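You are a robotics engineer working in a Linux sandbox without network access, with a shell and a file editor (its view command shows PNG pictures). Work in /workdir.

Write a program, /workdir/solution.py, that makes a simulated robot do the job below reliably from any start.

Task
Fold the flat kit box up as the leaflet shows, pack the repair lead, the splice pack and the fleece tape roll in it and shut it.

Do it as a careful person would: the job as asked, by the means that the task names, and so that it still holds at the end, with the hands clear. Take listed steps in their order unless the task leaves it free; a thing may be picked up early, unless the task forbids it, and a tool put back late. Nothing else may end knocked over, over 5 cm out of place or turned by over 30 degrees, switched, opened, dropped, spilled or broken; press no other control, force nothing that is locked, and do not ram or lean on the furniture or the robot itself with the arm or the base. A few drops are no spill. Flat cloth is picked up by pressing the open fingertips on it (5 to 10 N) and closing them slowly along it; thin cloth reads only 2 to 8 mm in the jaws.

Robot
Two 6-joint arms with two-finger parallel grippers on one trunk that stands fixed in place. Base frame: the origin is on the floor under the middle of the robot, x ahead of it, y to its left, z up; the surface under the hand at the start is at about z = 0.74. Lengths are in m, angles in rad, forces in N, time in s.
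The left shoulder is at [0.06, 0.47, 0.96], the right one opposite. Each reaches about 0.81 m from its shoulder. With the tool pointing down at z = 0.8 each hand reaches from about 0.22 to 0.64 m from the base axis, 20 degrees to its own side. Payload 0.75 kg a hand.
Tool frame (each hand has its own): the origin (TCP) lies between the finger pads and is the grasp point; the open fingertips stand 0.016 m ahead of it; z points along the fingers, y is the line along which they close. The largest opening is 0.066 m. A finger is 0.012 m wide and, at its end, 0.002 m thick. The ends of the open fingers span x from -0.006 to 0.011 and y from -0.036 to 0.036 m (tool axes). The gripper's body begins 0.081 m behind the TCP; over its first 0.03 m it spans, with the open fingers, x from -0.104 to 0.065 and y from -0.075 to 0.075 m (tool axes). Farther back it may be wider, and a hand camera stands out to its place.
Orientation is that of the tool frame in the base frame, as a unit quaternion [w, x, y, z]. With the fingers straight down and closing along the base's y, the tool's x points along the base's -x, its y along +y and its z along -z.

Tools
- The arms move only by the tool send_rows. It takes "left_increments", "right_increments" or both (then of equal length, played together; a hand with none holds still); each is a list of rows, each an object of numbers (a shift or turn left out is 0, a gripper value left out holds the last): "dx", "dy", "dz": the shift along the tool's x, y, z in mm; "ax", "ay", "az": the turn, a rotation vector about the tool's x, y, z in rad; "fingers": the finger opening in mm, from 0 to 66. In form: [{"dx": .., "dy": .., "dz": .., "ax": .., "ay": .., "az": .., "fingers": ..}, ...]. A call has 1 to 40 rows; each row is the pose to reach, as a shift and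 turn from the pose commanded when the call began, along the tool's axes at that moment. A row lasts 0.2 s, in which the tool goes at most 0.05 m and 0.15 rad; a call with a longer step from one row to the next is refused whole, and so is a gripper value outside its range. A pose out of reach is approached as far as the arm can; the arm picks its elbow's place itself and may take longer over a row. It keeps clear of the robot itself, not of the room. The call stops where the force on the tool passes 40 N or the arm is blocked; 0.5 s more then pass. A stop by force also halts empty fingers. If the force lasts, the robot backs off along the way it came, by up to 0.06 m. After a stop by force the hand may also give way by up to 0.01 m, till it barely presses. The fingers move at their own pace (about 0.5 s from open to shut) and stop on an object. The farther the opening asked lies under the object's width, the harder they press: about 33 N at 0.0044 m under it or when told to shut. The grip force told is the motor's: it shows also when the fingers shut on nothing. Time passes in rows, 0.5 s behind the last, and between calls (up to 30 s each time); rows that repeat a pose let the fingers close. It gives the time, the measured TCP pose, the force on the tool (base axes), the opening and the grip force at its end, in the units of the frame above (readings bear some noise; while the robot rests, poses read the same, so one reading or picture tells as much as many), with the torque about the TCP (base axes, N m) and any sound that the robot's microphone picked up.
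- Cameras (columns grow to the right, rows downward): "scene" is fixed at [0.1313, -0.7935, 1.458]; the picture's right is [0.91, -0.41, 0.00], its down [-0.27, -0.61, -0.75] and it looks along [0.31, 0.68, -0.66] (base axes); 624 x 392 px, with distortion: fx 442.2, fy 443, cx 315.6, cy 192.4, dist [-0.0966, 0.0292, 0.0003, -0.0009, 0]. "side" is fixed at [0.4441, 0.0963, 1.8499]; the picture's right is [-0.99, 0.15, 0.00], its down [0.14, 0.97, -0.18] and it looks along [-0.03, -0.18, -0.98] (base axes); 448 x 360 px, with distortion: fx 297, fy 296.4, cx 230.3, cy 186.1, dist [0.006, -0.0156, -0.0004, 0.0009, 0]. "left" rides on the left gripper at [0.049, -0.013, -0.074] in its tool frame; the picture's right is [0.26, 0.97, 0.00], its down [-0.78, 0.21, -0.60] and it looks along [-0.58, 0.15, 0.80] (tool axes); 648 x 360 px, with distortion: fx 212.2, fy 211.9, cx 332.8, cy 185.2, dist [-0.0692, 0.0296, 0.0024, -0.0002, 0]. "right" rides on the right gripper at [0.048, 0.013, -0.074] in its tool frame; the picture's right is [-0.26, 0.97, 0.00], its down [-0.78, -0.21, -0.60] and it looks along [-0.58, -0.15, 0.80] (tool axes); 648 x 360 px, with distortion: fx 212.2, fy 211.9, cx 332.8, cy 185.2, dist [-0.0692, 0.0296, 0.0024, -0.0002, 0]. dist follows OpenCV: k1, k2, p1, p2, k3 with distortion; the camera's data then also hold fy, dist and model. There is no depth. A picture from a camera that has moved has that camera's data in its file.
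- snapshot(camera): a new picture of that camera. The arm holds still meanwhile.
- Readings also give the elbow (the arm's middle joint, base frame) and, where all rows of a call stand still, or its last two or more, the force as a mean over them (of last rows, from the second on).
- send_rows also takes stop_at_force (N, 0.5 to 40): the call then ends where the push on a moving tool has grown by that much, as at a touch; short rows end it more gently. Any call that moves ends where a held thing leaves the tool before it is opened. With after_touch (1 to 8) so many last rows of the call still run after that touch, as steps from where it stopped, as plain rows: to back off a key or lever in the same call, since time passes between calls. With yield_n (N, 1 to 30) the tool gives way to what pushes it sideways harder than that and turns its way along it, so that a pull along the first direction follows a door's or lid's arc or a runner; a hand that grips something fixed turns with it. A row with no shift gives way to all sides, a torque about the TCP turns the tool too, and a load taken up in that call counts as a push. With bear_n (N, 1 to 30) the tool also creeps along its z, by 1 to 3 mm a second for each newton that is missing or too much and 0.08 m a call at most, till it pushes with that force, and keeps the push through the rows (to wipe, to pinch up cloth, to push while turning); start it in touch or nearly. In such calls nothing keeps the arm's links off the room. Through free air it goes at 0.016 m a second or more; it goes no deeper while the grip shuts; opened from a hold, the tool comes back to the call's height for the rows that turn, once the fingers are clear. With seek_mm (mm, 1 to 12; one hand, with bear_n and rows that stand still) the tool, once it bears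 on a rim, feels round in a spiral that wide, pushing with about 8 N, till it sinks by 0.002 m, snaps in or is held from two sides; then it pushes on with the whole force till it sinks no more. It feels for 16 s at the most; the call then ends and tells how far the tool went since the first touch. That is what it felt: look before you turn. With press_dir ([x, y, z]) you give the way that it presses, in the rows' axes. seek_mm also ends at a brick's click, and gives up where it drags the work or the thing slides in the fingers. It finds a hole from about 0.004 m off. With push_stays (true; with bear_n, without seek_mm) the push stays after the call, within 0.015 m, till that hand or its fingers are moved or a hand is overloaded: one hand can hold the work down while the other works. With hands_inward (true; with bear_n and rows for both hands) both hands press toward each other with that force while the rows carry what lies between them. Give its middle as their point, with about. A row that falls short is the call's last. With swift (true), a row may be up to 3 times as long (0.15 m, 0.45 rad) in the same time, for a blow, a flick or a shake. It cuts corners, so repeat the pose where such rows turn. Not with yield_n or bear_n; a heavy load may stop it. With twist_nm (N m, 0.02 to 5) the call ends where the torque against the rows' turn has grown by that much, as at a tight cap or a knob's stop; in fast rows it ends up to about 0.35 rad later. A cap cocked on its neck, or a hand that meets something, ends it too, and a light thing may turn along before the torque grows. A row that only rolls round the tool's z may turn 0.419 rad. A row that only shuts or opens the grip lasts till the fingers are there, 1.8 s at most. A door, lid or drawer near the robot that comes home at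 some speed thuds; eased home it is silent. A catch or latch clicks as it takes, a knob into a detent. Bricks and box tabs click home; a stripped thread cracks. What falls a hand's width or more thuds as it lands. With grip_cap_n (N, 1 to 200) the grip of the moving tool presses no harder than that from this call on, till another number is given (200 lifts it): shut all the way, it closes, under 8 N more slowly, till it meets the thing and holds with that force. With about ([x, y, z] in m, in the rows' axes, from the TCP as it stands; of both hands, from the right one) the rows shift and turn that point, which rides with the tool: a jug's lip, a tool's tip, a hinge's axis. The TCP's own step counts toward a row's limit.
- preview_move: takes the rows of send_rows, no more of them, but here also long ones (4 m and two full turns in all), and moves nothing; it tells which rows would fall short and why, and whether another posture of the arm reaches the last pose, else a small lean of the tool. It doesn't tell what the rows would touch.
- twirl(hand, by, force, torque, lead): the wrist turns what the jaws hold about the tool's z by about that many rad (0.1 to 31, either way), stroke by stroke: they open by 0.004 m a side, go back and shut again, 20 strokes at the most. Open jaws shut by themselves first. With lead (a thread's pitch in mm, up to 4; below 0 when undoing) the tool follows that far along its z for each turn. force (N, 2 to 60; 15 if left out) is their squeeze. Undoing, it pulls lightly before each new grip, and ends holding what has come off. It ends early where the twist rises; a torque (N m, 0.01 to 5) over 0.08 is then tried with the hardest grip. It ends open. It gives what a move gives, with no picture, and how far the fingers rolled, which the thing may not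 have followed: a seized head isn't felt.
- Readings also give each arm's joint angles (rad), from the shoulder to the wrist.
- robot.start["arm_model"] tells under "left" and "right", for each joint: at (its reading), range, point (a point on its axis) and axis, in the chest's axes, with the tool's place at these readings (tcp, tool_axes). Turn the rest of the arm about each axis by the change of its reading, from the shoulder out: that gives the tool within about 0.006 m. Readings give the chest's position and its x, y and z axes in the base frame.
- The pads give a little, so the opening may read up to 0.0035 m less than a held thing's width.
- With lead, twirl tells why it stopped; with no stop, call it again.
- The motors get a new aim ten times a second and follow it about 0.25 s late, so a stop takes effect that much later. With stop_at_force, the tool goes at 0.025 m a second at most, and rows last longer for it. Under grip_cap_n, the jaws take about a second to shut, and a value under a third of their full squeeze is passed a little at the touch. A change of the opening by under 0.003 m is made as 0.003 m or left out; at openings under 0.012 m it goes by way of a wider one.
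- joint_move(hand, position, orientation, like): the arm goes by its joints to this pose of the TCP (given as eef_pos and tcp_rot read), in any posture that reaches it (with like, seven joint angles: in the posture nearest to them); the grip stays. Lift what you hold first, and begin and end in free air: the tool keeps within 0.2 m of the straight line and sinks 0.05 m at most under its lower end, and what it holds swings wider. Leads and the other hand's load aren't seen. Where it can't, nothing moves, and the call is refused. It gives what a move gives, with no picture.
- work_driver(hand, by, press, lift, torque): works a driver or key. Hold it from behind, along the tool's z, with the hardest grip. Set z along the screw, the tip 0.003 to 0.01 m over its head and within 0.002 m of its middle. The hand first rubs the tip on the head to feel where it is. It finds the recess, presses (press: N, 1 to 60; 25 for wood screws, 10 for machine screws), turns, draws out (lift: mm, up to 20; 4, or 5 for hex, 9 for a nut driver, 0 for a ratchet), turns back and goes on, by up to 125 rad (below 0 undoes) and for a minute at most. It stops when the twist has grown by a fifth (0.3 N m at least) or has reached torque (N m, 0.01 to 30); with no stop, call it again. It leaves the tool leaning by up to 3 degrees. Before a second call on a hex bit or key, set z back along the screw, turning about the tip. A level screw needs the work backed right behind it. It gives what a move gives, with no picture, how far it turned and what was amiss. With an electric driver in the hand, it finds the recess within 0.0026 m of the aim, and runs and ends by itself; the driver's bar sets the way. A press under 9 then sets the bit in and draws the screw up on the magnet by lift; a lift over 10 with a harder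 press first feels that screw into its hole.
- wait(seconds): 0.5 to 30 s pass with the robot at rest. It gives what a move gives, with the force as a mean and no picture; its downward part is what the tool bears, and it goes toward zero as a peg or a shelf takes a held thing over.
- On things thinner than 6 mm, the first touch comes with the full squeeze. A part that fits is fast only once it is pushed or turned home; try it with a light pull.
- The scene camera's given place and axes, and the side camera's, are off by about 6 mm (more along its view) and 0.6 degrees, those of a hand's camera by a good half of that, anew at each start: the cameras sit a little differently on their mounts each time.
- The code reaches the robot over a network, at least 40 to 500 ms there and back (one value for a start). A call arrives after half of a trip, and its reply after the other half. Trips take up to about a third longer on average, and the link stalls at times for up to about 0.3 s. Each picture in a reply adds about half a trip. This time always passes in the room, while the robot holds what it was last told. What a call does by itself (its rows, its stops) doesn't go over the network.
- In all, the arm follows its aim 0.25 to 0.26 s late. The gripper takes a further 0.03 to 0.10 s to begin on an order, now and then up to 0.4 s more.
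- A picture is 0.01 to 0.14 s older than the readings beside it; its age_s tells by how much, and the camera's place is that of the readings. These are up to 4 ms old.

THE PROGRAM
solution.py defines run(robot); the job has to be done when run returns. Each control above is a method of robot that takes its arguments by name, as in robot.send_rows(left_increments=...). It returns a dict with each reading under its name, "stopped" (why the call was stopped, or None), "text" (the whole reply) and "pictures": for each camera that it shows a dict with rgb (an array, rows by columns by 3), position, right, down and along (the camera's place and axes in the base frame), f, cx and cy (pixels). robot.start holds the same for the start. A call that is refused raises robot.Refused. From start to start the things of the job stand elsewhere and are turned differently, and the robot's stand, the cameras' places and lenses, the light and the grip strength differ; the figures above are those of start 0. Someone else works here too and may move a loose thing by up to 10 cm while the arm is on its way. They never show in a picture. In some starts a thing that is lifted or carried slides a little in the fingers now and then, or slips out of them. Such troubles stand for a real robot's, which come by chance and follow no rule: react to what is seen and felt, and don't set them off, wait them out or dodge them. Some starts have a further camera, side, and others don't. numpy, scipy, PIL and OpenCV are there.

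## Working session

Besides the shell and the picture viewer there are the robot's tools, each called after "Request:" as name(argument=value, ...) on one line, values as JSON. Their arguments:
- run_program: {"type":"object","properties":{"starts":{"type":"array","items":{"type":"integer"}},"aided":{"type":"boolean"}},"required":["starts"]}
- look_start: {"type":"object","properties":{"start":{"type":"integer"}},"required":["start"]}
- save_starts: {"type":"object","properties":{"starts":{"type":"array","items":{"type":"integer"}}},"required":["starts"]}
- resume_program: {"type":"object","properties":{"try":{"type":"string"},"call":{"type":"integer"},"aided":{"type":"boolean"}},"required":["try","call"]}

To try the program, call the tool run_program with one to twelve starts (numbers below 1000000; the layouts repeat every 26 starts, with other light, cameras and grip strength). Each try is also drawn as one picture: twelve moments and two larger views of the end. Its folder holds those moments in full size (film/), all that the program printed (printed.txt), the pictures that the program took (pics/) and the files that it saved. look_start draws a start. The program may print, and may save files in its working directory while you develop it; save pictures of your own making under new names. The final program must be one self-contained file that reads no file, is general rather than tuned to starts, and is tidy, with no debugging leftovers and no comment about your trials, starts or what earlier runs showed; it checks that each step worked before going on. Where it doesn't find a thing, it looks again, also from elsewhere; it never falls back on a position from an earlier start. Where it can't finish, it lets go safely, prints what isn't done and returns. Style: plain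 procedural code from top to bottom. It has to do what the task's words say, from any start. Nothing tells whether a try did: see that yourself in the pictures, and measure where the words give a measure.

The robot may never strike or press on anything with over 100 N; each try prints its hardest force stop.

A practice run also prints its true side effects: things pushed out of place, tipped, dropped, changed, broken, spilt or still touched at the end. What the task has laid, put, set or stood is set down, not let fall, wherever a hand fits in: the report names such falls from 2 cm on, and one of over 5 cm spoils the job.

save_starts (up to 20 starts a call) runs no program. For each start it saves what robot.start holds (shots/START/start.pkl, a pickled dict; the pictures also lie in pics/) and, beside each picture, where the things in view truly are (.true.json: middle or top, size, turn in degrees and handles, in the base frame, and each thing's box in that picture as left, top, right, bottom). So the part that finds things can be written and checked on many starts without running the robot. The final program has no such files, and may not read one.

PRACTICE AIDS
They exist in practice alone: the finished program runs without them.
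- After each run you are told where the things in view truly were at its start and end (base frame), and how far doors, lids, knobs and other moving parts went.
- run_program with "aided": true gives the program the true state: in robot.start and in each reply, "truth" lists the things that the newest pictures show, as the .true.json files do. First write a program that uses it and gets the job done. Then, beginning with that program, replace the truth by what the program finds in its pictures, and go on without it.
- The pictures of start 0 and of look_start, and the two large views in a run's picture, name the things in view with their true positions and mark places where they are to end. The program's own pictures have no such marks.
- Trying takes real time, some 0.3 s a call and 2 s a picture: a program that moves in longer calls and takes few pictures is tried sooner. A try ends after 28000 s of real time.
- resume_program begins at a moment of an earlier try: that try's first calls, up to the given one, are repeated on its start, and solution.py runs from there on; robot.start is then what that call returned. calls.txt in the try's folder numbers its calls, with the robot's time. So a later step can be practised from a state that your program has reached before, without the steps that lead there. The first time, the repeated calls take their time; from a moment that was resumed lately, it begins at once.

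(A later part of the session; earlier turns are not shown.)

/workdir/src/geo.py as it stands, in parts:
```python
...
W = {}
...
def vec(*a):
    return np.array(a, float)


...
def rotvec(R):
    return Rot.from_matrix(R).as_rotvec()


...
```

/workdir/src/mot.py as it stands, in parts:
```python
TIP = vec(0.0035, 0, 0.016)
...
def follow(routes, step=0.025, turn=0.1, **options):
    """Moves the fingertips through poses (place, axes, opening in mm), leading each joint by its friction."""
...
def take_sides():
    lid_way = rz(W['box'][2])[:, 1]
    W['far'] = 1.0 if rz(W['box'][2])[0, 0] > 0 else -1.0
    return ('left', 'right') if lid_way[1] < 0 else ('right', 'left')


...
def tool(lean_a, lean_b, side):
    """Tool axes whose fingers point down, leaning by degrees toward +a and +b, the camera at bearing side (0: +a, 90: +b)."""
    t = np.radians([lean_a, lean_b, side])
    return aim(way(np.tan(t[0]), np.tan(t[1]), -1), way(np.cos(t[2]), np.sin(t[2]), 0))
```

Request:
run_program(starts=[0], aided=true)

```text
start 0: the program ran to its end; ended at 118 s after 59 calls; force stops 0; side effects: kit box is still touched; picture: runs/006_start0/film.png
truly, at the start (base frame, m): flat kit box middle [0.423, -0.054, 0.741], turned -179.0 degrees; repair lead middle [0.415, 0.324, 0.75], turned -129.0 degrees; flat kit box inside top [0.423, -0.056, 0.743], turned -179.0 degrees; splice pack middle [0.558, 0.316, 0.751], turned 127.0 degrees; fleece tape roll middle [0.518, -0.493, 0.749], turned 78.0 degrees; flat kit box inner wall middle [0.42, 0.126, 0.741], turned to 0.0 degrees (shut 90.0, open 0.0); flat kit box wall top middle [0.42, 0.099, 0.741], turned to -0.0 degrees (shut 90.0, open 0.0); flat kit box front wall middle [0.421,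 0.072, 0.741], turned to -0.0 degrees (shut 90.0, open 0.0); flat kit box right front ear middle [0.295, 0.071, 0.741], turned to -0.0 degrees (shut 90.0, open 0.0); flat kit box left front ear middle [0.546, 0.076, 0.741], turned to -0.0 degrees (shut 90.0, open 0.0); flat kit box right back ear middle [0.3, -0.182, 0.741], turned to 0.0 degrees (shut 90.0, open 0.0); flat kit box right side middle [0.297, -0.057, 0.741], turned to 0.0 degrees (shut 90.0, open 0.0); flat kit box back wall middle [0.426, -0.18, 0.741], turned to -0.0 degrees (shut 90.0, open 0.0); flat kit box right lid wing middle [0.312, -0.306, 0.741], turned to 0.0 degrees (shut 90.0, open 0.0); flat kit box left side middle [0.549, -0.052, 0.741], turned to 0.0 degrees (shut 90.0, open 0.0); flat kit box lid middle [0.428, -0.3, 0.741], turned to 0.0 degrees (shut 90.0, open 0.0)
truly, at the end (base frame, m): flat kit box middle [0.428, -0.05, 0.741], turned -179.0 degrees; repair lead middle [0.415, 0.324, 0.75], turned -129.0 degrees; flat kit box inside top [0.428, -0.052, 0.743], turned -179.0 degrees; splice pack middle [0.558, 0.316, 0.751], turned 127.0 degrees; fleece tape roll middle [0.518, -0.493, 0.749], turned 78.0 degrees; flat kit box back wall middle [0.431, -0.176, 0.741], turned to 0.0 degrees (shut 90.0, open 0.0); flat kit box right side middle [0.303, -0.052, 0.742], turned to 0.1 degrees (shut 90.0, open 0.0); flat kit box right front ear middle [0.3, 0.075, 0.742], turned to -0.0 degrees (shut 90.0, open 0.0); flat kit box left side middle [0.554, -0.047, 0.742], turned to 0.0 degrees (shut 90.0, open 0.0); flat kit box left back ear middle [0.556, -0.173, 0.742], turned to 0.1 degrees (shut 90.0, open 0.0); flat kit box right back ear middle [0.305, -0.177, 0.742], turned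 to 0.1 degrees (shut 90.0, open 0.0); flat kit box front wall middle [0.426, 0.076, 0.742], turned to 0.0 degrees (shut 90.0, open 0.0); flat kit box wall top middle [0.425, 0.103, 0.742], turned to -0.0 degrees (shut 90.0, open 0.0); flat kit box lid middle [0.433, -0.296, 0.742], turned to -0.0 degrees (shut 90.0, open 0.0); flat kit box inner wall middle [0.425, 0.13, 0.742], turned to -0.0 degrees (shut 90.0, open 0.0); flat kit box left lid wing middle [0.549, -0.297, 0.742], turned to 0.0 degrees (shut 90.0, open 0.0)
truly, parts that move: flat kit box inner wall turns from 90 (shut) to 0 (open) degrees: 0 at the start, 0 to 0 on the way, -0 at the end; flat kit box wall top turns from 90 (shut) to 0 (open) degrees: -0 at the start, -0 to -0 on the way, -0 at the end; flat kit box front wall turns from 90 (shut) to 0 (open) degrees: -0 at the start, -0 to 0.1 on the way, 0 at the end; flat kit box right front ear turns from 90 (shut) to 0 (open) degrees: -0 at the start, -0 to -0 on the way, -0 at the end; flat kit box left front ear turns from 90 (shut) to 0 (open) degrees: -0 at the start, -0 to -0 on the way, -0 at the end; flat kit box right back ear turns from 90 (shut) to 0 (open) degrees: 0 at the start, 0 to 0.1 on the way, 0.1 at the end; flat kit box right side turns from 90 (shut) to 0 (open) degrees: 0 at the start, 0 to 0.1 on the way, 0.1 at the end; flat kit box back wall turns from 90 (shut) to 0 (open) degrees: -0 at the start, -0 to -0 on the way, 0 at the end
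-50.39 3163.46]
  call 16 ["left hand out of reach, approached as far as the arm can: row 9 (row 9: the arm would meet the robot's body; short by 0.011 m and 0.017 rad)"]
  call 17 ["left hand out of reach, approached as far as the arm can: row 1 (row 1: the arm would meet the robot's body; short by 0.012 m and 0.017 rad)"]
  call 18 ["left hand out of reach, approached as far as the arm can: row 1 (row 1: the arm would meet the robot's body; short by 0.003 m and 0.017 rad)"]
above #20 l[-142.  -47.   46.][  2. -16.   5.] w0 r[20. 59. 39.][-8.  4.  3.] w0  | box [0.423, -0.054, 0.741] -179.0 t0
  call 22 ["left hand out of reach, approached as far as the arm can: row 1 (row 1: the arm would meet the robot's body; short by 0.008 m and 0.017 rad)"]
down #27 l[-141.  -43.   48.][ 2. -7.  8.] w0 r[26. 57.  5.][-6.  5. 13.] w0  | box [0.423, -0.054, 0.741] -179.0 t0
touch #29 l[-131.  -50.   40.][ -6. -14.   4.] w0 r[26. 57.  5.][-6.  4. 12.] w0  | box [0.427, -0.051, 0.741] -179.0 t0
lift #31 l[-124.  -48.   63.][-1.  3. -7.] w0 r[27. 57.  5.][-6.  3. 12.] w0  | box [0.427, -0.051, 0.741] -179.0 t0
lift2 #35 l[-108.  -48.   73.][-2. -3. -9.] w0 r[27. 55.  6.][-5.  3. 12.] w0  | box [0.427, -0.051, 0.741] -179.0 t0
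bend60 #37 l[-99. -48.  81.][-3. -3. -9.] w0 r[26. 55.  4.][-4.  2. 12.] w0  | box [0.428, -0.05, 0.741] -179.0 t0
back #39 l[-124.  -55.   54.][1. 3. 5.] w0 r[26. 55.  4.][-4.  2. 12.] w0  | box [0.428, -0.05, 0.741] -179.0 t0
bend90 #41 l[-83. -55.  77.][ -7. -14.   4.] w0 r[27. 55.  5.][-4.  2. 11.] w0  | box [0.428, -0.05, 0.741] -179.0 t0
back #43 l[-125.  -55.   55.][1. 4. 5.] w0 r[27. 55.  5.][-4.  2. 12.] w0  | box [0.428, -0.05, 0.741] -179.0 t0
bend110 #45 l[-72. -49.  76.][ -7. -15.   4.] w0 r[27. 55.  5.][-4.  2. 12.] w0  | box [0.428, -0.05, 0.741] -179.0 t0
back #47 l[-124.  -55.   54.][1. 4. 4.] w0 r[27. 55.  5.][-3.  3. 11.] w0  | box [0.428, -0.05, 0.741] -179.0 t0
bend135 #49 l[-60. -50.  68.][ -8. -14.   3.] w0 r[27. 55.  5.][-3.  1. 11.] w0  | box [0.428, -0.05, 0.741] -179.0 t0
back #51 l[-124.  -54.   55.][1. 4. 4.] w0 r[27. 55.  5.][-3.  1. 11.] w0  | box [0.428, -0.05, 0.741] -179.0 t0
bend160 #53 l[-47. -51.  58.][ -9. -13.   4.] w0 r[27. 55.  5.][-3.  1. 12.] w0  | box [0.428, -0.05, 0.741] -179.0 t0
back #55 l[-124.  -55.   54.][2. 4. 4.] w0 r[27. 55.  5.][-4.  1. 10.] w0  | box [0.428, -0.05, 0.741] -179.0 t0
waited #58 l[-124.  -55.   54.][2. 4. 4.] w0 r[27. 55.  5.][-4.  1. 10.] w0  | box [0.428, -0.05, 0.741] -179.0 t0
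```

```bash
cd /workdir; ls src runs; cat b.sh; df -h . | tail -1; cat src/geo.py
```

```text
runs:
003_start0
004_start0
004_start5
004_start6
005_start0
006_start0

src:
cal.py
dev.py
e1.py
e2.py
e3.py
geo.py
lib0.py
mot.py
mot0.py
vis0.py
#!/bin/bash
cd /workdir; cat src/geo.py src/cal.py src/mot.py src/dev.py "$@" > solution.py; python3 -m py_compile solution.py
/dev/vda        252G  1.7G   80G   2% /
import pickle, time
import cv2
import numpy as np
from scipy import ndimage as ndi
from scipy.spatial.transform import Rotation as Rot

HANDS = ('left', 'right')
SIGN = {'left': -1.0, 'right': 1.0}
SHOULDER = {'left': np.array([0.06, 0.47, 0.96]), 'right': np.array([0.06, -0.47, 0.96])}
TABLE = 0.74
CARD = 0.003
W = {}
LOG = []
np.set_printoptions(suppress=True, linewidth=200, precision=2)


def vec(*a):
    return np.array(a, float)


def unit(v):
    return np.asarray(v, float) / np.linalg.norm(v)


def rv(v):
    return cv2.Rodrigues(np.asarray(v, float))[0]


def rx(a):
    return rv([a, 0, 0])


def ry(a):
    return rv([0, a, 0])


def rz(a):
    return rv([0, 0, a])


def rotvec(R):
    return Rot.from_matrix(R).as_rotvec()


def fk(h, q):
    s = SIGN[h]
    upper = rz(s * q[0]) @ ry(q[1])
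    fore = upper @ ry(q[2])
    wrist = fore @ rz(s * q[3]) @ ry(q[4])
    return SHOULDER[h] + upper @ [0.06, 0, 0.3] + fore[:, 2] * 0.3 + wrist[:, 2] * 0.1997, wrist @ rz(s * q[5])


def ik(h, p, R):
    s = SIGN[h]
    w = p - R[:, 2] * 0.1997 - SHOULDER[h]
    upper, knee = np.hypot(0.06, 0.3), np.arctan2(0.06, 0.3)
    heading = np.arctan2(w[1], w[0])
    bend = np.arccos(np.clip((w @ w - upper ** 2 - 0.09) / (0.6 * upper), -1, 1))
    lean = np.arctan2(np.hypot(w[0], w[1]), w[2]) - np.arctan2(0.3 * np.sin(bend), upper + 0.3 * np.cos(bend))
    M = (rz(heading) @ ry(lean + bend)).T @ R
    return vec(s * heading, lean - knee, bend + knee, s * np.arctan2(M[1, 2], M[0, 2]),
               np.arccos(np.clip(M[2, 2], -1, 1)), s * np.arctan2(M[2, 1], -M[2, 0]))


def stretch(h, p, R):
    return np.linalg.norm(p - R[:, 2] * 0.1997 - SHOULDER[h])


def read(h, r=None):
    r = r or W['now']
    q = r[h + '_tcp_rot']
    return np.array(r[h + '_eef_pos']), Rot.from_quat([q[1], q[2], q[3], q[0]]).as_matrix()


def read_joints(h, r=None):
    return np.array((r or W['now'])[h + '_joint angles'])[[0, 1, 3, 4, 5, 6]]


def project(pic, q):
    z = np.maximum(q[..., 2], 1e-3)
    x, y = q[..., 0] / z, q[..., 1] / z
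    k1, k2, p1, p2, k3 = pic['dist']
    r2 = np.minimum(x * x + y * y, 6)
    g = 1 + r2 * (k1 + r2 * (k2 + r2 * k3))
    return np.stack([pic['f'] * (x * g + 2 * p1 * x * y + p2 * (r2 + 2 * x * x)) + pic['cx'],
                     pic['fy'] * (y * g + p1 * (r2 + 2 * y * y) + 2 * p2 * x * y) + pic['cy']], -1)


def unproject(pic, uv):
    K = np.array([[pic['f'], 0, pic['cx']], [0, pic['fy'], pic['cy']], [0, 0, 1]])
    xy = cv2.undistortPointsIter(np.reshape(uv, (-1, 1, 2)).astype(float), K, np.array(pic['dist'], float),
                                 None, None, (3, 30, 1e-9)).reshape(-1, 2)
    return np.c_[xy, np.ones(len(xy))]


def in_view(pic, q, uv, border=3):
    rows, cols = pic['rgb'].shape[:2]
    return ((q[..., 2] > 0.02) & (np.hypot(q[..., 0], q[..., 1]) < 2.3 * q[..., 2]) & (uv[..., 0] > border)
            & (uv[..., 0] < cols - 1 - border) & (uv[..., 1] > border) & (uv[..., 1] < rows - 1 - border))


def sample(image, uv):
    uv = uv.astype(np.float32)
    return cv2.remap(image, uv[..., 0], uv[..., 1], cv2.INTER_LINEAR, borderMode=cv2.BORDER_REPLICATE)


def jacobian(h, q):
    p, R = fk(h, q)
    moved = [fk(h, q + e * 1e-5) for e in np.eye(6)]
    return np.array([np.r_[p1 - p, rotvec(R1 @ R.T)] for p1, R1 in moved]).T * 1e5
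```

```bash
cd /workdir; cat src/cal.py
```

```text
HALF = [(0, -201.7), (38, -201.7), (39.5, -204.7), (71, -204.7), (72.5, -201.7), (96.2, -201.7), (99, -156.2),
        (99, -149.5), (102.5, -149.5), (102.5, -101.5), (104.5, -101.5), (104.5, -157.2), (137.9, -157.2),
        (147.9, -138.1), (147.9, -98.2), (149.9, -98.2), (149.9, 98.2), (147.9, 98.2), (147.9, 136.1),
        (137.9, 155.5), (104.5, 155.5), (104.5, 101.5), (102.5, 101.5), (102.5, 149.7), (98.5, 149.7), (98.5, 157.7),
        (111.2, 162.9), (122.7, 175.1), (137.3, 200.7), (137.3, 322.4), (98.2, 338.1), (98.2, 343.3), (93, 343.3),
        (80.8, 384.7), (0, 384.7)]
OUTLINE = np.array(HALF + [(-x, y) for x, y in HALF[-2:0:-1]]) / 1e3
HAND_SPREAD = np.r_[0.02, 0.01, 0.01, 0.035, 0.035, 0.035, 0.005, 0.005, 0.003, 0.003, 0.005, [0.004] * 3]
NUDGE_SPREAD = np.r_[[0.0006] * 3, [0.002] * 3]
MOUNT = {'left': (-0.5438, -0.4179, 1.2643), 'right': (-0.4483, -0.5822, 1.7595)}
FINGER_SHAPES = np.array([[[-9.0, 35.0, -4.0], [-1.6, 33.0, 16.0], [8.7, 33.1, 16.1], [12.4, 42.8, -4.0]],
                          [[-7.6, 34.1, -4.0], [-1.7, 32.9, 16.0], [8.5, 32.9, 16.0], [12.7, 41.0, -4.0]]]) / 1e3
FIXED_SPREAD = np.r_[0.006, 0.006, 0.012, [0.01] * 3]


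def outline_samples():
    points, normals = [], []
    for a, b in zip(OUTLINE, np.roll(OUTLINE, -1, 0)):
        length = np.linalg.norm(b - a)
        if length < 0.008 or (0.1 < abs(a[0]) < 0.106 and a[0] == b[0]):
            continue
        t = (b - a) / length
        for s in np.linspace(0.002, length - 0.002, max(2, int(length / 0.005))):
            points.append([*(a + t * s), CARD])
            normals.append([t[1], -t[0], 0])
    return np.array(points), np.array(normals)


def prepare(pic, name, r):
    u, _, vt = np.linalg.svd(np.array([pic['right'], pic['down'], pic['along']], float).T)
    pic = dict(pic, name=name, told=(np.array(pic['position'], float), u @ vt), nudge=np.zeros(6))
    if name in HANDS:
        pic['q'] = read_joints(name, r)
        pic['opening'] = r[name + '_grip_width']
    rgb = cv2.GaussianBlur(pic['rgb'].astype(np.float32), (0, 0), 0.6)
    pic['red'], pic['value'] = rgb[..., 0].copy(), rgb.max(2)
    pic['warm'] = (rgb[..., 0] - rgb[..., 2]) / (rgb[..., 0] + rgb[..., 2] + 30)
    return pic


def bent(h, q, cal):
    load = vec(0, np.sin(q[1] + 0.2) + 0.7 * np.sin(q[1] + q[2]) - 1.3, np.sin(q[1] + q[2]) - 0.9, 0, 0, 0)
    return q + cal[:6] + load * vec(0, cal[6], cal[7], 0, 0, 0)


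def mount(h, cal):
    R = rv(MOUNT[h])
    return vec(0.0487, 0.013 * SIGN[h], -0.0742) + R @ cal[-6:-3], R @ rv(cal[-3:])


def camera(pic, cal=None, nudge=None):
    name = pic['name']
    cal = W['cal'][name] if cal is None else cal
    nudge = pic['nudge'] if nudge is None else nudge
    if name in HANDS:
        (p, R), (c, M) = fk(name, bent(name, pic['q'], cal)), mount(name, cal)
        c, R = p + R @ c, R @ M
    else:
        c, R = pic['told']
        c, R = c + R @ cal[:3], R @ rv(cal[3:])
    return c + nudge[:3], rv(nudge[3:]) @ R


def finger_edges(h, opening):
    points, ahead = [], []
    for shape, side in zip(FINGER_SHAPES, (SIGN[h], -SIGN[h])):
        g = (shape + [0, opening / 2 - 0.033, 0]) * [1, side, 1]
        for a, b, count in zip(g, g[1:], (8, 5, 8)):
            for t in np.linspace(0.17, 0.85, count):
                points.append(a + (b - a) * t)
                ahead.append(unit(b - a) * side)
    return np.array(points), np.array(ahead)


def finger_targets(pic, cal, reach):
    points, ahead = finger_edges(pic['name'], pic['opening'])
    c, R = mount(pic['name'], cal)
    uv = project(pic, (points - c) @ R)
    along = project(pic, (points + ahead * 1e-3 - c) @ R) - uv
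    n = along[:, ::-1] * [1, -1] / np.linalg.norm(along, axis=1)[:, None]
    s = np.arange(-reach - 2, reach + 2.01, 0.5)
    value = sample(pic['value'], uv[:, None] + n[:, None] * s[None, :, None])
    ok, shift = peak((value[:, 6:-2] - value[:, 2:-6]) * (value[:, :-8] < 70), s[4:-4], 20)
    return points[ok], (uv + n * shift[:, None])[ok], n[ok]


def peak(rise, s, least):
    k = np.argmax(rise * (1 - 0.3 * np.abs(s) / s[-1]), 1)
    i = np.arange(len(k))
    ok = (rise[i, k] > least) & (k > 0) & (k < len(s) - 1)
    k = np.clip(k, 1, len(s) - 2)
    a, b, c = rise[i, k - 1], rise[i, k], rise[i, k + 1]
    return ok, s[k] + (s[1] - s[0]) * np.clip(0.5 * (a - c) / np.minimum(a - 2 * b + c, -1e-6), -1, 1)


def placed(box, points):
    return points @ rz(box[2]).T + [box[0], box[1], TABLE]


def find_blank(pics):
    step = 0.005
    X, Y = np.meshgrid(np.arange(-0.1, 1.0, step), np.arange(-0.8, 0.8, step))
    grid = np.stack([X, Y, 0 * X + TABLE], -1)
    votes = np.zeros(X.shape, np.float32)
    for pic in pics:
        c, R = camera(pic)
        q = (grid - c) @ R
        uv = project(pic, q)
        warm, red = sample(pic['warm'], uv), sample(pic['red'], uv)
        votes += in_view(pic, q, uv) * (1.0 * ((warm > 0.1) & (red > 90)) - (warm < -0.12))
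    best = (-1e9, None)
    for yaw in np.radians(np.arange(0, 360, 2)):
        shape = np.zeros((181, 181), np.uint8)
        corners = (OUTLINE - [0, 0.09]) @ rz(yaw)[:2, :2].T / step + 90
        cv2.fillPoly(shape, [np.round(corners * 16).astype(np.int32)], 1, shift=4)
        pattern = 3.0 * shape - 2.0 * cv2.dilate(shape, np.ones((9, 9)))
        score = cv2.matchTemplate(votes, pattern.astype(np.float32), cv2.TM_CCORR) / shape.sum()
        i, j = np.unravel_index(score.argmax(), score.shape)
        if score[i, j] > best[0]:
            best = (score[i, j], vec(X[i + 90, j + 90] + 0.09 * np.sin(yaw), Y[i + 90, j + 90] - 0.09 * np.cos(yaw), yaw))
    return best[1] if best[0] > 0.3 else None


def edge_targets(pic, cam, points, normals, reach):
    c, R = cam
    q = (points - c) @ R
    uv = project(pic, q)
    along = project(pic, (points + np.cross([0, 0, 1e-3], normals) - c) @ R) - uv
    n = along[:, ::-1] * [1, -1] / (np.linalg.norm(along, axis=1)[:, None] + 1e-9)
    n *= np.sign(((project(pic, (points + normals * 1e-3 - c) @ R) - uv) * n).sum(1))[:, None]
    s = np.arange(-reach - 4, reach + 4.01, 0.5)
    line = uv[:, None] + n[:, None] * s[None, :, None]
    warm, red = sample(pic['warm'], line), sample(pic['red'], line)
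    drop = (red[:, 6:-10] - red[:, 10:-6]) * (warm[:, :-16] > 0.07) * (warm[:, 16:] < -0.04)
    ok, shift = peak(drop, s[8:-8], 12)
    return ok & in_view(pic, q, uv, 5), uv + n * shift[:, None], n


def linearise(miss, y):
    r = miss(y)
    return r, np.stack([miss(y + e * 1e-5) - r for e in np.eye(len(y))], 1) * 1e5


def calibrate(pics, reaches):
    names = list(W['cal'])
    spread = np.concatenate([[0.05, 0.05, 0.2]] + [HAND_SPREAD if n in HANDS else FIXED_SPREAD for n in names]
                            + [NUDGE_SPREAD * (1 if p['name'] in HANDS else 0.01) for p in pics])
    ends = 3 + np.cumsum([0] + [len(W['cal'][n]) for n in names])
    x = np.concatenate([W['box']] + [W['cal'][n] for n in names] + [p['nudge'] for p in pics])
    mean = np.r_[x[:3], np.zeros(len(x) - 3)]
    points, normals = outline_samples()
    for reach in reaches:
        A, b, misses = np.diag(spread ** -2.0), (mean - x) / spread ** 2, []
        for i, pic in enumerate(pics):
            k = names.index(pic['name'])
            own = np.r_[0:3, ends[k]:ends[k + 1], ends[-1] + 6 * i + np.arange(6)]
            y = x[own]
            span = reach if pic['name'] in HANDS else max(3, reach / 3)
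            ok, target, n = edge_targets(pic, camera(pic, y[3:-6], y[-6:]), placed(y, points), normals @ rz(y[2]).T, span)
            if pic['name'] in HANDS:
                tips, tip_target, tip_n = finger_targets(pic, y[3:-6], min(reach, 16))

            def miss(y):
                c, R = camera(pic, y[3:-6], y[-6:])
                r = ((project(pic, (placed(y, points[ok]) - c) @ R) - target[ok]) * n[ok]).sum(1)
                if pic['name'] in HANDS:
                    c, R = mount(pic['name'], y[3:-6])
                    r = np.r_[r, ((project(pic, (tips - c) @ R) - tip_target) * tip_n).sum(1)]
                return r
            if ok.sum() < 20:
                continue
            r, J = linearise(miss, y)
            w = 1 / (1 + (r / max(0.6, span / 5)) ** 2) / max(1.5, span / 2) ** 2
            A[np.ix_(own, own)] += J.T @ (J * w[:, None])
            b[own] -= J.T @ (w * r)
            misses.append((pic['name'], int(ok.sum()), round(float(np.median(np.abs(r))), 2)))
        x = x + np.linalg.solve(A, b)
    W['box'] = x[:3]
    W['cal'] = {n: x[ends[k]:ends[k + 1]] for k, n in enumerate(names)}
    for pic, nudge in zip(pics, x[ends[-1]:].reshape(-1, 6)):
        pic['nudge'] = nudge
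    return misses
```

```bash
cd /workdir; cat src/mot.py src/dev.py src/e3.py
```

```text
TIP = vec(0.0035, 0, 0.016)
LAG = np.array([[4, 28, 10, 4, 6, 4], [-4, -12, -10, -4, -4, -4]]) / 1e3
UP = vec(0, 0, 1)


def aim(z, x):
    z = unit(z)
    y = unit(np.cross(z, x))
    return np.c_[np.cross(y, z), y, z]


def send(paths, **options):
    count = max(len(p) for p in paths.values())
    for first in range(0, count, 40):
        args, ends = {}, {}
        for h, path in paths.items():
            p0, R0 = W['cmd'][h]
            rows = []
            for j in range(first, min(count, first + 40)):
                p, R, fingers = path[min(j, len(path) - 1)]
                row = np.r_[R0.T @ (p - p0) * 1e3, rotvec(R0.T @ R), fingers]
                rows.append(dict(zip(('dx', 'dy', 'dz', 'ax', 'ay', 'az', 'fingers'), map(float, row))))
            args[h + '_increments'], ends[h] = rows, (p, R)
        r = W['now'] = W['robot'].send_rows(**args, **options)
        W['cmd'].update(ends)
        note_move(r, options)
        if r['stopped']:
            for h in paths:
                W['cmd'][h] = read(h)
                W['aim'][h] = (*tip(h), W['aim'][h][2])
            return False
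    return True


def tip(h):
    p, R = fk(h, bent(h, read_joints(h), W['cal'][h]))
    return p + R @ TIP, R


def motor_joints(h, p, R):
    q = ik(h, p - R @ TIP, R)
    return 2 * q - bent(h, q - W['cal'][h][:6], W['cal'][h]) - W['cal'][h][:6]


def between(a, b, step, turn):
    w = rotvec(b[1] @ a[1].T)
    n = int(max(np.linalg.norm(b[0] - a[0]) / step, np.linalg.norm(w) / turn)) + 1
    return [(a[0] + (b[0] - a[0]) * t, rv(w * t) @ a[1], a[2] + (b[2] - a[2]) * t) for t in np.arange(1, n + 1) / n]


def follow(routes, step=0.025, turn=0.1, **options):
    """Moves the fingertips through poses (place, axes, opening in mm), leading each joint by its friction."""
    paths, before = {}, {h: read_joints(h) for h in routes}
    for h, route in routes.items():
        path, last, sent = [], W['aim'][h], (*W['cmd'][h], W['aim'][h][2])
        q0 = motor_joints(h, *last[:2])
        for goal in route:
            goal = (goal[0], last[1] if goal[1] is None else goal[1], last[2] if goal[2] is None else goal[2])
            for p, R, fingers in between(last, goal, step, turn):
                q = motor_joints(h, p, R)
                way = W['way'][h] = np.clip(W['way'][h] + (q - q0) / 0.002, -1, 1)
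                lag = W['lag'][h]
                pose = (*fk(h, q - (lag[0] * (1 - way) + lag[1] * (1 + way)) / 2), fingers)
                path += between(sent, pose, 0.048, 0.145)
                q0, sent = q, pose
            last = goal
        paths[h], W['aim'][h] = path, last
    done = send(paths, **options)
    W['moved'] = {h: read_joints(h) - before[h] for h in routes}
    return done


def learn_lag(h):
    seen = read_joints(h) - ik(h, *W['cmd'][h])
    lag, way = W['lag'][h], W['way'][h]
    for j in range(6):
        side = int(way[j] > 0)
        sliding = abs(way[j]) > 0.99 and W['moved'][h][j] * way[j] > 0.002
        if sliding or (seen[j] - lag[side, j]) * way[j] < 0:
            lag[side, j] += 0.8 * (np.clip(seen[j], LAG[side, j] - 0.02, LAG[side, j] + 0.02) - lag[side, j])


def miss_by(h):
    return tip(h)[0] - W['aim'][h][0]


def settle(hands, within=0.0015, tries=4):
    """Corrects the hands in free air until they stand where they were sent."""
    for attempt in range(tries + 1):
        for h in hands:
            learn_lag(h)
        hands = [h for h in hands if np.linalg.norm(miss_by(h)) > within]
        if not hands or attempt == tries:
            return
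        for h in hands:
            short = motor_joints(h, *W['aim'][h][:2]) - read_joints(h)
            W['way'][h] = np.where(np.abs(short) > 0.0015, np.sign(short), W['way'][h])
        follow({h: [W['aim'][h]] for h in hands})


def move(h, p, R=None, fingers=None, within=None, **options):
    done = follow({h: [(p, R, fingers)]}, **options)
    if within and done:
        settle([h], within)
    return done


def snap(name):
    r = W['robot'].snapshot(camera=name)
    note_snap(name, r)
    return prepare(r['pictures'][name], name, W['now'])


def begin(robot):
    W['robot'], W['now'] = robot, robot.start
    W['cal'] = {n: np.zeros(14 if n in HANDS else 6) for n in robot.start['pictures']}
    W['cmd'] = {h: read(h) for h in HANDS}
    W['aim'] = {h: (*tip(h), W['now'][h + '_grip_width'] * 1e3) for h in HANDS}
    W['way'] = {h: np.zeros(6) for h in HANDS}
    W['lag'] = {h: LAG.copy() for h in HANDS}


def take_sides():
    lid_way = rz(W['box'][2])[:, 1]
    W['far'] = 1.0 if rz(W['box'][2])[0, 0] > 0 else -1.0
    return ('left', 'right') if lid_way[1] < 0 else ('right', 'left')


def way(a, b, z):
    return rz(W['box'][2]) @ vec(a * W['far'], b, z)


def at(a, b, z):
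    """A place in mm from the middle of the box floor: a away from the robot, b toward the lid, z over the bench."""
    return way(a, b, z) / 1e3 + [W['box'][0], W['box'][1], TABLE]


def local(p):
    return rz(W['box'][2]).T @ (p - [W['box'][0], W['box'][1], TABLE]) * 1e3 * [W['far'], 1, 1]


def tool(lean_a, lean_b, side):
    """Tool axes whose fingers point down, leaning by degrees toward +a and +b, the camera at bearing side (0: +a, 90: +b)."""
    t = np.radians([lean_a, lean_b, side])
    return aim(way(np.tan(t[0]), np.tan(t[1]), -1), way(np.cos(t[2]), np.sin(t[2]), 0))
SHORT={'inner wall':'in','wall top':'top','front wall':'fw','back wall':'bw','lid':'lid','lid flap':'flap'}
def slim(r):
    return {k: v for k, v in r.items() if k not in ('pictures', 'arm_model')}
def note_move(r, options):
    W['calls']=W.get('calls',0)+1
    LOG.append(('move', dict(W['cmd']), slim(r), options, W['calls']))
    extra = [l for l in r['text'].split('\n') if not l.startswith(('left_', 'right_', 'clock', 'chest', 'left joints', 'right joints','stops so far'))]
    if extra or r['stopped']: print('  call', W['calls'], extra)
def note_snap(name, r):
    W['calls']=W.get('calls',0)+1
    if 'truth' in r: W.setdefault('truth',{}).update({t['name'].replace('flat kit box ', ''): dict(t,call=W['calls']) for t in r['truth']})
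    LOG.append(('snap', name, r['pictures'][name], slim(W['now']), r.get('truth'), W['calls'], W.get('tag'), state()))
def state():
    return pickle.loads(pickle.dumps({k:v for k,v in W.items() if k not in ('robot','now','pics')}))
def angles(fresh=0):
    T=W.get('truth',{}); out=[]
    for n,t in T.items():
        if 'now' in t and t['call']>=fresh and abs(t['now'])>1.5:
            w=n.split(); k=SHORT.get(n) or ('N' if (w[0]=='right')==(W['far']<0) else 'F')+''.join(x[0] for x in w[1:])
            out.append('%s=%.0f'%(k,t['now']))
    b=T.get('flat kit box')
    return ' '.join(sorted(out))+(' | box %s %s t%s'%(b['centre'],b['yaw'],b['tilt']) if b else '')
def show(tag,*hands,cams=('side',)):
    W['tag']=tag; c=W['calls']+1
    for n in cams: snap(n)
    print(tag,'#%d'%W['calls'],*['%s%s%s w%.0f'%(h[0],local(tip(h)[0]).round(0),(way(1,0,0)@np.array(W['now'][h+'_wrist_force']),way(0,1,0)@np.array(W['now'][h+'_wrist_force']),W['now'][h+'_wrist_force'][2])*np.ones(3)//1,W['now'][h+'_grip_width']*1e3) for h in hands],angles(c))
def save():
    pickle.dump(LOG, open('log.pkl', 'wb'))
def run(robot):
    try:
        begin(robot); W['calls']=0; LOG.append(('start',robot.start)); main()
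    finally: save()
def start_up():
    robot=W['robot']
    pics=[prepare(p,n,robot.start) for n,p in robot.start['pictures'].items()]
    W['box']=find_blank(pics); calibrate(pics,(30,25,20,12,8,5,4,3,3))
    W['aim']={h:(*tip(h),66) for h in HANDS}
    for x,y,z,yaw,lx,ly in [(0.36,0.2,0.92,1.5,0,0),(0.46,0.16,0.88,2.2,0.2,0.3),(0.36,0.16,0.86,0.6,-0.3,0.1),(0.40,0.2,0.90,1.5,0.5,0.3),(0.40,0.16,0.85,1.5,-0.5,0.0)]:
        follow({h:[(vec(x,-SIGN[h]*y,z),rz(SIGN[h]*yaw)@ry(-ly)@rx(SIGN[h]*lx)@np.diag([-1.,1,-1]),66)] for h in HANDS},0.04,0.13)
        for h in HANDS: learn_lag(h)
        pics+=[snap(h) for h in HANDS]
    calibrate(pics,(20,12,8,5,4,3,3,3)); W['aim']={h:(*tip(h),66) for h in HANDS}
    print('box',W['box']*1e3)
    return take_sides()
def main():
    F,L=start_up()
    follow({L:[(at(20,60,40),tool(15,-25,90),0)],F:[(at(-158,-40,40),tool(25,20,-90),0)]}); settle(HANDS); show('above',F,L,cams=())
    move(L,at(20,60,-6),step=0.01); move(F,at(-158,-40,5),within=0.001,step=0.01); move(F,at(-158,-40,-1),step=0.005); show('down',F,L,cams=())
    move(F,at(-148,-40,-1),step=0.003); show('touch',F,L)
    def arc(deg,r): return at(-101.5-r*np.cos(np.radians(deg)),-40,1.5+r*np.sin(np.radians(deg)))
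    follow({F:[(arc(8,46),None,None),(arc(16,44),None,None)]},step=0.002); show('lift',F,L)
    follow({F:[(arc(25,38),None,None),(arc(40,34),None,None)]},step=0.003); show('lift2',F,L,cams=('side','scene','left'))
    for deg in (60,90,110,135,160):
        follow({F:[(arc(d,34),None,None) for d in range(40,deg+1,5)]},step=0.005); show('bend%d'%deg,F,L)
        follow({F:[(arc(d,34),None,None) for d in range(deg,29,-5)]},step=0.005); show('back',F,L)
    robot=W['robot']; robot.wait(seconds=20); show('waited',F,L,cams=('side','scene','left'))
```

```bash
cd /workdir; ls v | head -80; ls start0/pics; python3 -c "
import json
d=json.load(open('shots/0/pics/000_side.true.json')) if __import__('os').path.exists('shots/0/pics/000_side.true.json') else None
print(json.dumps(d)[:5000])"; ls shots/0 shots/0/pics
```

```text
D.pkl
a.jpg
a.png
b.png
mos.png
scene0.jpg
scene1.jpg
side0.jpg
side1.jpg
000_left.json
000_left.png
000_right.json
000_right.png
000_scene.json
000_scene.png
000_side.json
000_side.png
{"time_s": 0.0, "things": [{"name": "flat kit box", "centre": [0.423, -0.054, 0.741], "size": [0.203, 0.203, 0.003], "yaw": -179.0, "tilt": 0, "foot_top_z": [0.74, 0.743], "box": [199, 168, 261, 230]}, {"name": "repair lead", "centre": [0.415, 0.324, 0.75], "size": [0.142, 0.038, 0.02], "yaw": -129.0, "tilt": 0, "foot_top_z": [0.74, 0.76], "box": [234, 288, 260, 323]}, {"name": "flat kit box inside", "top": [0.423, -0.056, 0.743], "size": [0.176, 0.166], "yaw": -179.0}, {"name": "splice pack", "centre": [0.558, 0.316, 0.751], "size": [0.08, 0.046, 0.022], "yaw": 127.0, "tilt": 0, "foot_top_z": [0.74, 0.762], "box": [194, 294, 219, 321]}, {"name": "fleece tape roll", "centre": [0.518, -0.493, 0.749], "size": [0.055, 0.055, 0.019], "yaw": 78.0, "tilt": 0, "foot_top_z": [0.74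, 0.759], "box": [183, 87, 197, 102]}, {"name": "flat kit box inner wall", "centre": [0.42, 0.126, 0.741], "handles": [[0.419, 0.142, 0.741]], "moves": "turns", "axis": [1.0, 0.02, 0.0], "pivot": [0.42, 0.102, 0.741], "now": 0.0, "shut_open": [90.0, 0.0], "box": [211, 237, 264, 254]}, {"name": "flat kit box wall top", "centre": [0.42, 0.099, 0.741], "moves": "turns", "axis": [1.0, 0.02, 0.0], "pivot": [0.42, 0.095, 0.741], "now": -0.0, "shut_open": [90.0, 0.0], "box": [210, 234, 263, 245]}, {"name": "flat kit box front wall", "centre": [0.421, 0.072, 0.741], "moves": "turns", "axis": [1.0, 0.02, 0.0], "pivot": [0.421, 0.047, 0.741], "now": -0.0, "shut_open": [90.0, 0.0], "box": [208, 221, 264, 243]}, {"name": "flat kit box right front ear", "centre": [0.295, 0.071, 0.741], "handles": [[0.299, 0.094, 0.741]], "moves": "turns", "axis": [1.0, 0.02, 0.0], "pivot": [0.295, 0.042, 0.741], "now": -0.0, "shut_open": [90.0, 0.0], "box": [262, 218, 276, 237]}, {"name": "flat kit box left front ear", "centre": [0.546, 0.076, 0.741], "handles": [[0.536, 0.098, 0.741]], "moves": "turns", "axis": [1.0, 0.02, 0.0], "pivot": [0.547, 0.046, 0.741], "now": -0.0, "shut_open": [90.0, 0.0], "box": [195, 230, 209, 247]}, {"name": "flat kit box right back ear", "centre": [0.3, -0.182, 0.741], "handles": [[0.305, -0.202, 0.741]], "moves": "turns", "axis": [-1.0, -0.02, 0.0], "pivot": [0.299, -0.155, 0.741], "now": 0.0, "shut_open": [90.0, 0.0], "box": [251, 155, 261, 169]}, {"name": "flat kit box right side", "centre": [0.297, -0.057, 0.741], "moves": "turns", "axis": [-0.02, 1.0, 0.0], "pivot": [0.322, -0.056, 0.741], "now": 0.0, "shut_open": [90.0, 0.0], "box": [252, 168, 274, 221]}, {"name": "flat kit box back wall", "centre": [0.426, -0.18, 0.741], "moves": "turns", "axis": [-1.0, -0.02, 0.0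], "pivot": [0.425, -0.156, 0.741], "now": -0.0, "shut_open": [90.0, 0.0], "box": [197, 157, 251, 177]}, {"name": "flat kit box right lid wing", "centre": [0.312, -0.306, 0.741], "handles": [[0.299, -0.317, 0.741]], "moves": "turns", "axis": [-0.02, 1.0, 0.0], "pivot": [0.331, -0.302, 0.741], "now": 0.0, "shut_open": [90.0, 0.0], "box": [240, 112, 254, 156]}, {"name": "flat kit box left side", "centre": [0.549, -0.052, 0.741], "moves": "turns", "axis": [0.02, -1.0, 0.0], "pivot": [0.525, -0.052, 0.741], "now": 0.0, "shut_open": [90.0, 0.0], "box": [187, 178, 208, 231]}, {"name": "flat kit box lid", "centre": [0.428, -0.3, 0.741], "moves": "turns", "axis": [-1.0, -0.02, 0.0], "pivot": [0.426, -0.204, 0.741], "now": 0.0, "shut_open": [90.0, 0.0], "box": [192, 111, 249, 165]}]}
shots/0:
pics
start.pkl

shots/0/pics:
000_left.json
000_left.png
000_left.true.json
000_right.json
000_right.png
000_right.true.json
000_scene.json
000_scene.png
000_scene.true.json
000_side.json
000_side.png
000_side.true.json
```

View /workdir/start0/pics/000_scene.png

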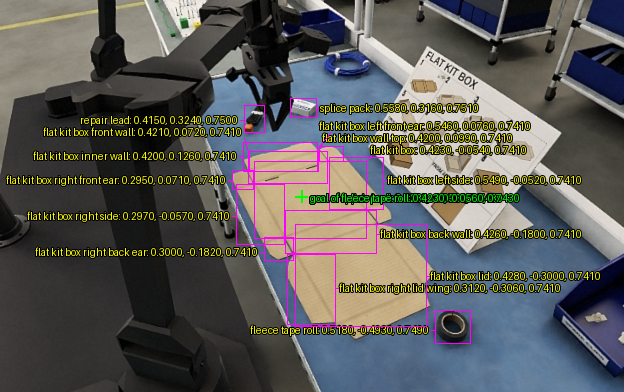

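```bash
cd /workdir; cat > src/e4.py <<'EOF'
import re
def preview(h, poses):
    p0,R0=W['cmd'][h]; rows=[]
    for p,R in poses:
        p=p-R@TIP
        rows.append(dict(zip(('dx','dy','dz','ax','ay','az'),map(float,np.r_[R0.T@(p-p0)*1e3,rotvec(R0.T@R)]))))
    return W['robot'].preview_move(**{h+'_increments':rows})
def main():
    W['box']=vec(0.42,0,np.pi); take_sides()
    follow({'right':[(vec(0.3,-0.45,0.95),None,66)]},0.04,0.13)
    out=[]
    first=True
    for y in (0.12,0.0,-0.1):
      for lb in (0,30):
        for side in (0,90,180,-90):
          line=[]
          for la in (-15,0,15,30):
            R=tool(la,lb,side)
            xs=np.arange(0.40,0.15,-0.01)
            r=preview('left',[(vec(0.38,y,0.85),R)]+[(vec(x,y,0.742),R) for x in xs])
            out.append((y,lb,side,la,r['text']))
            if first: print({k:v for k,v in r.items() if k!='pictures'}); first=False
    pickle.dump(out,open('prev.pkl','wb'))
EOF
./b.sh src/e4.py
```

```text
(no output)
```

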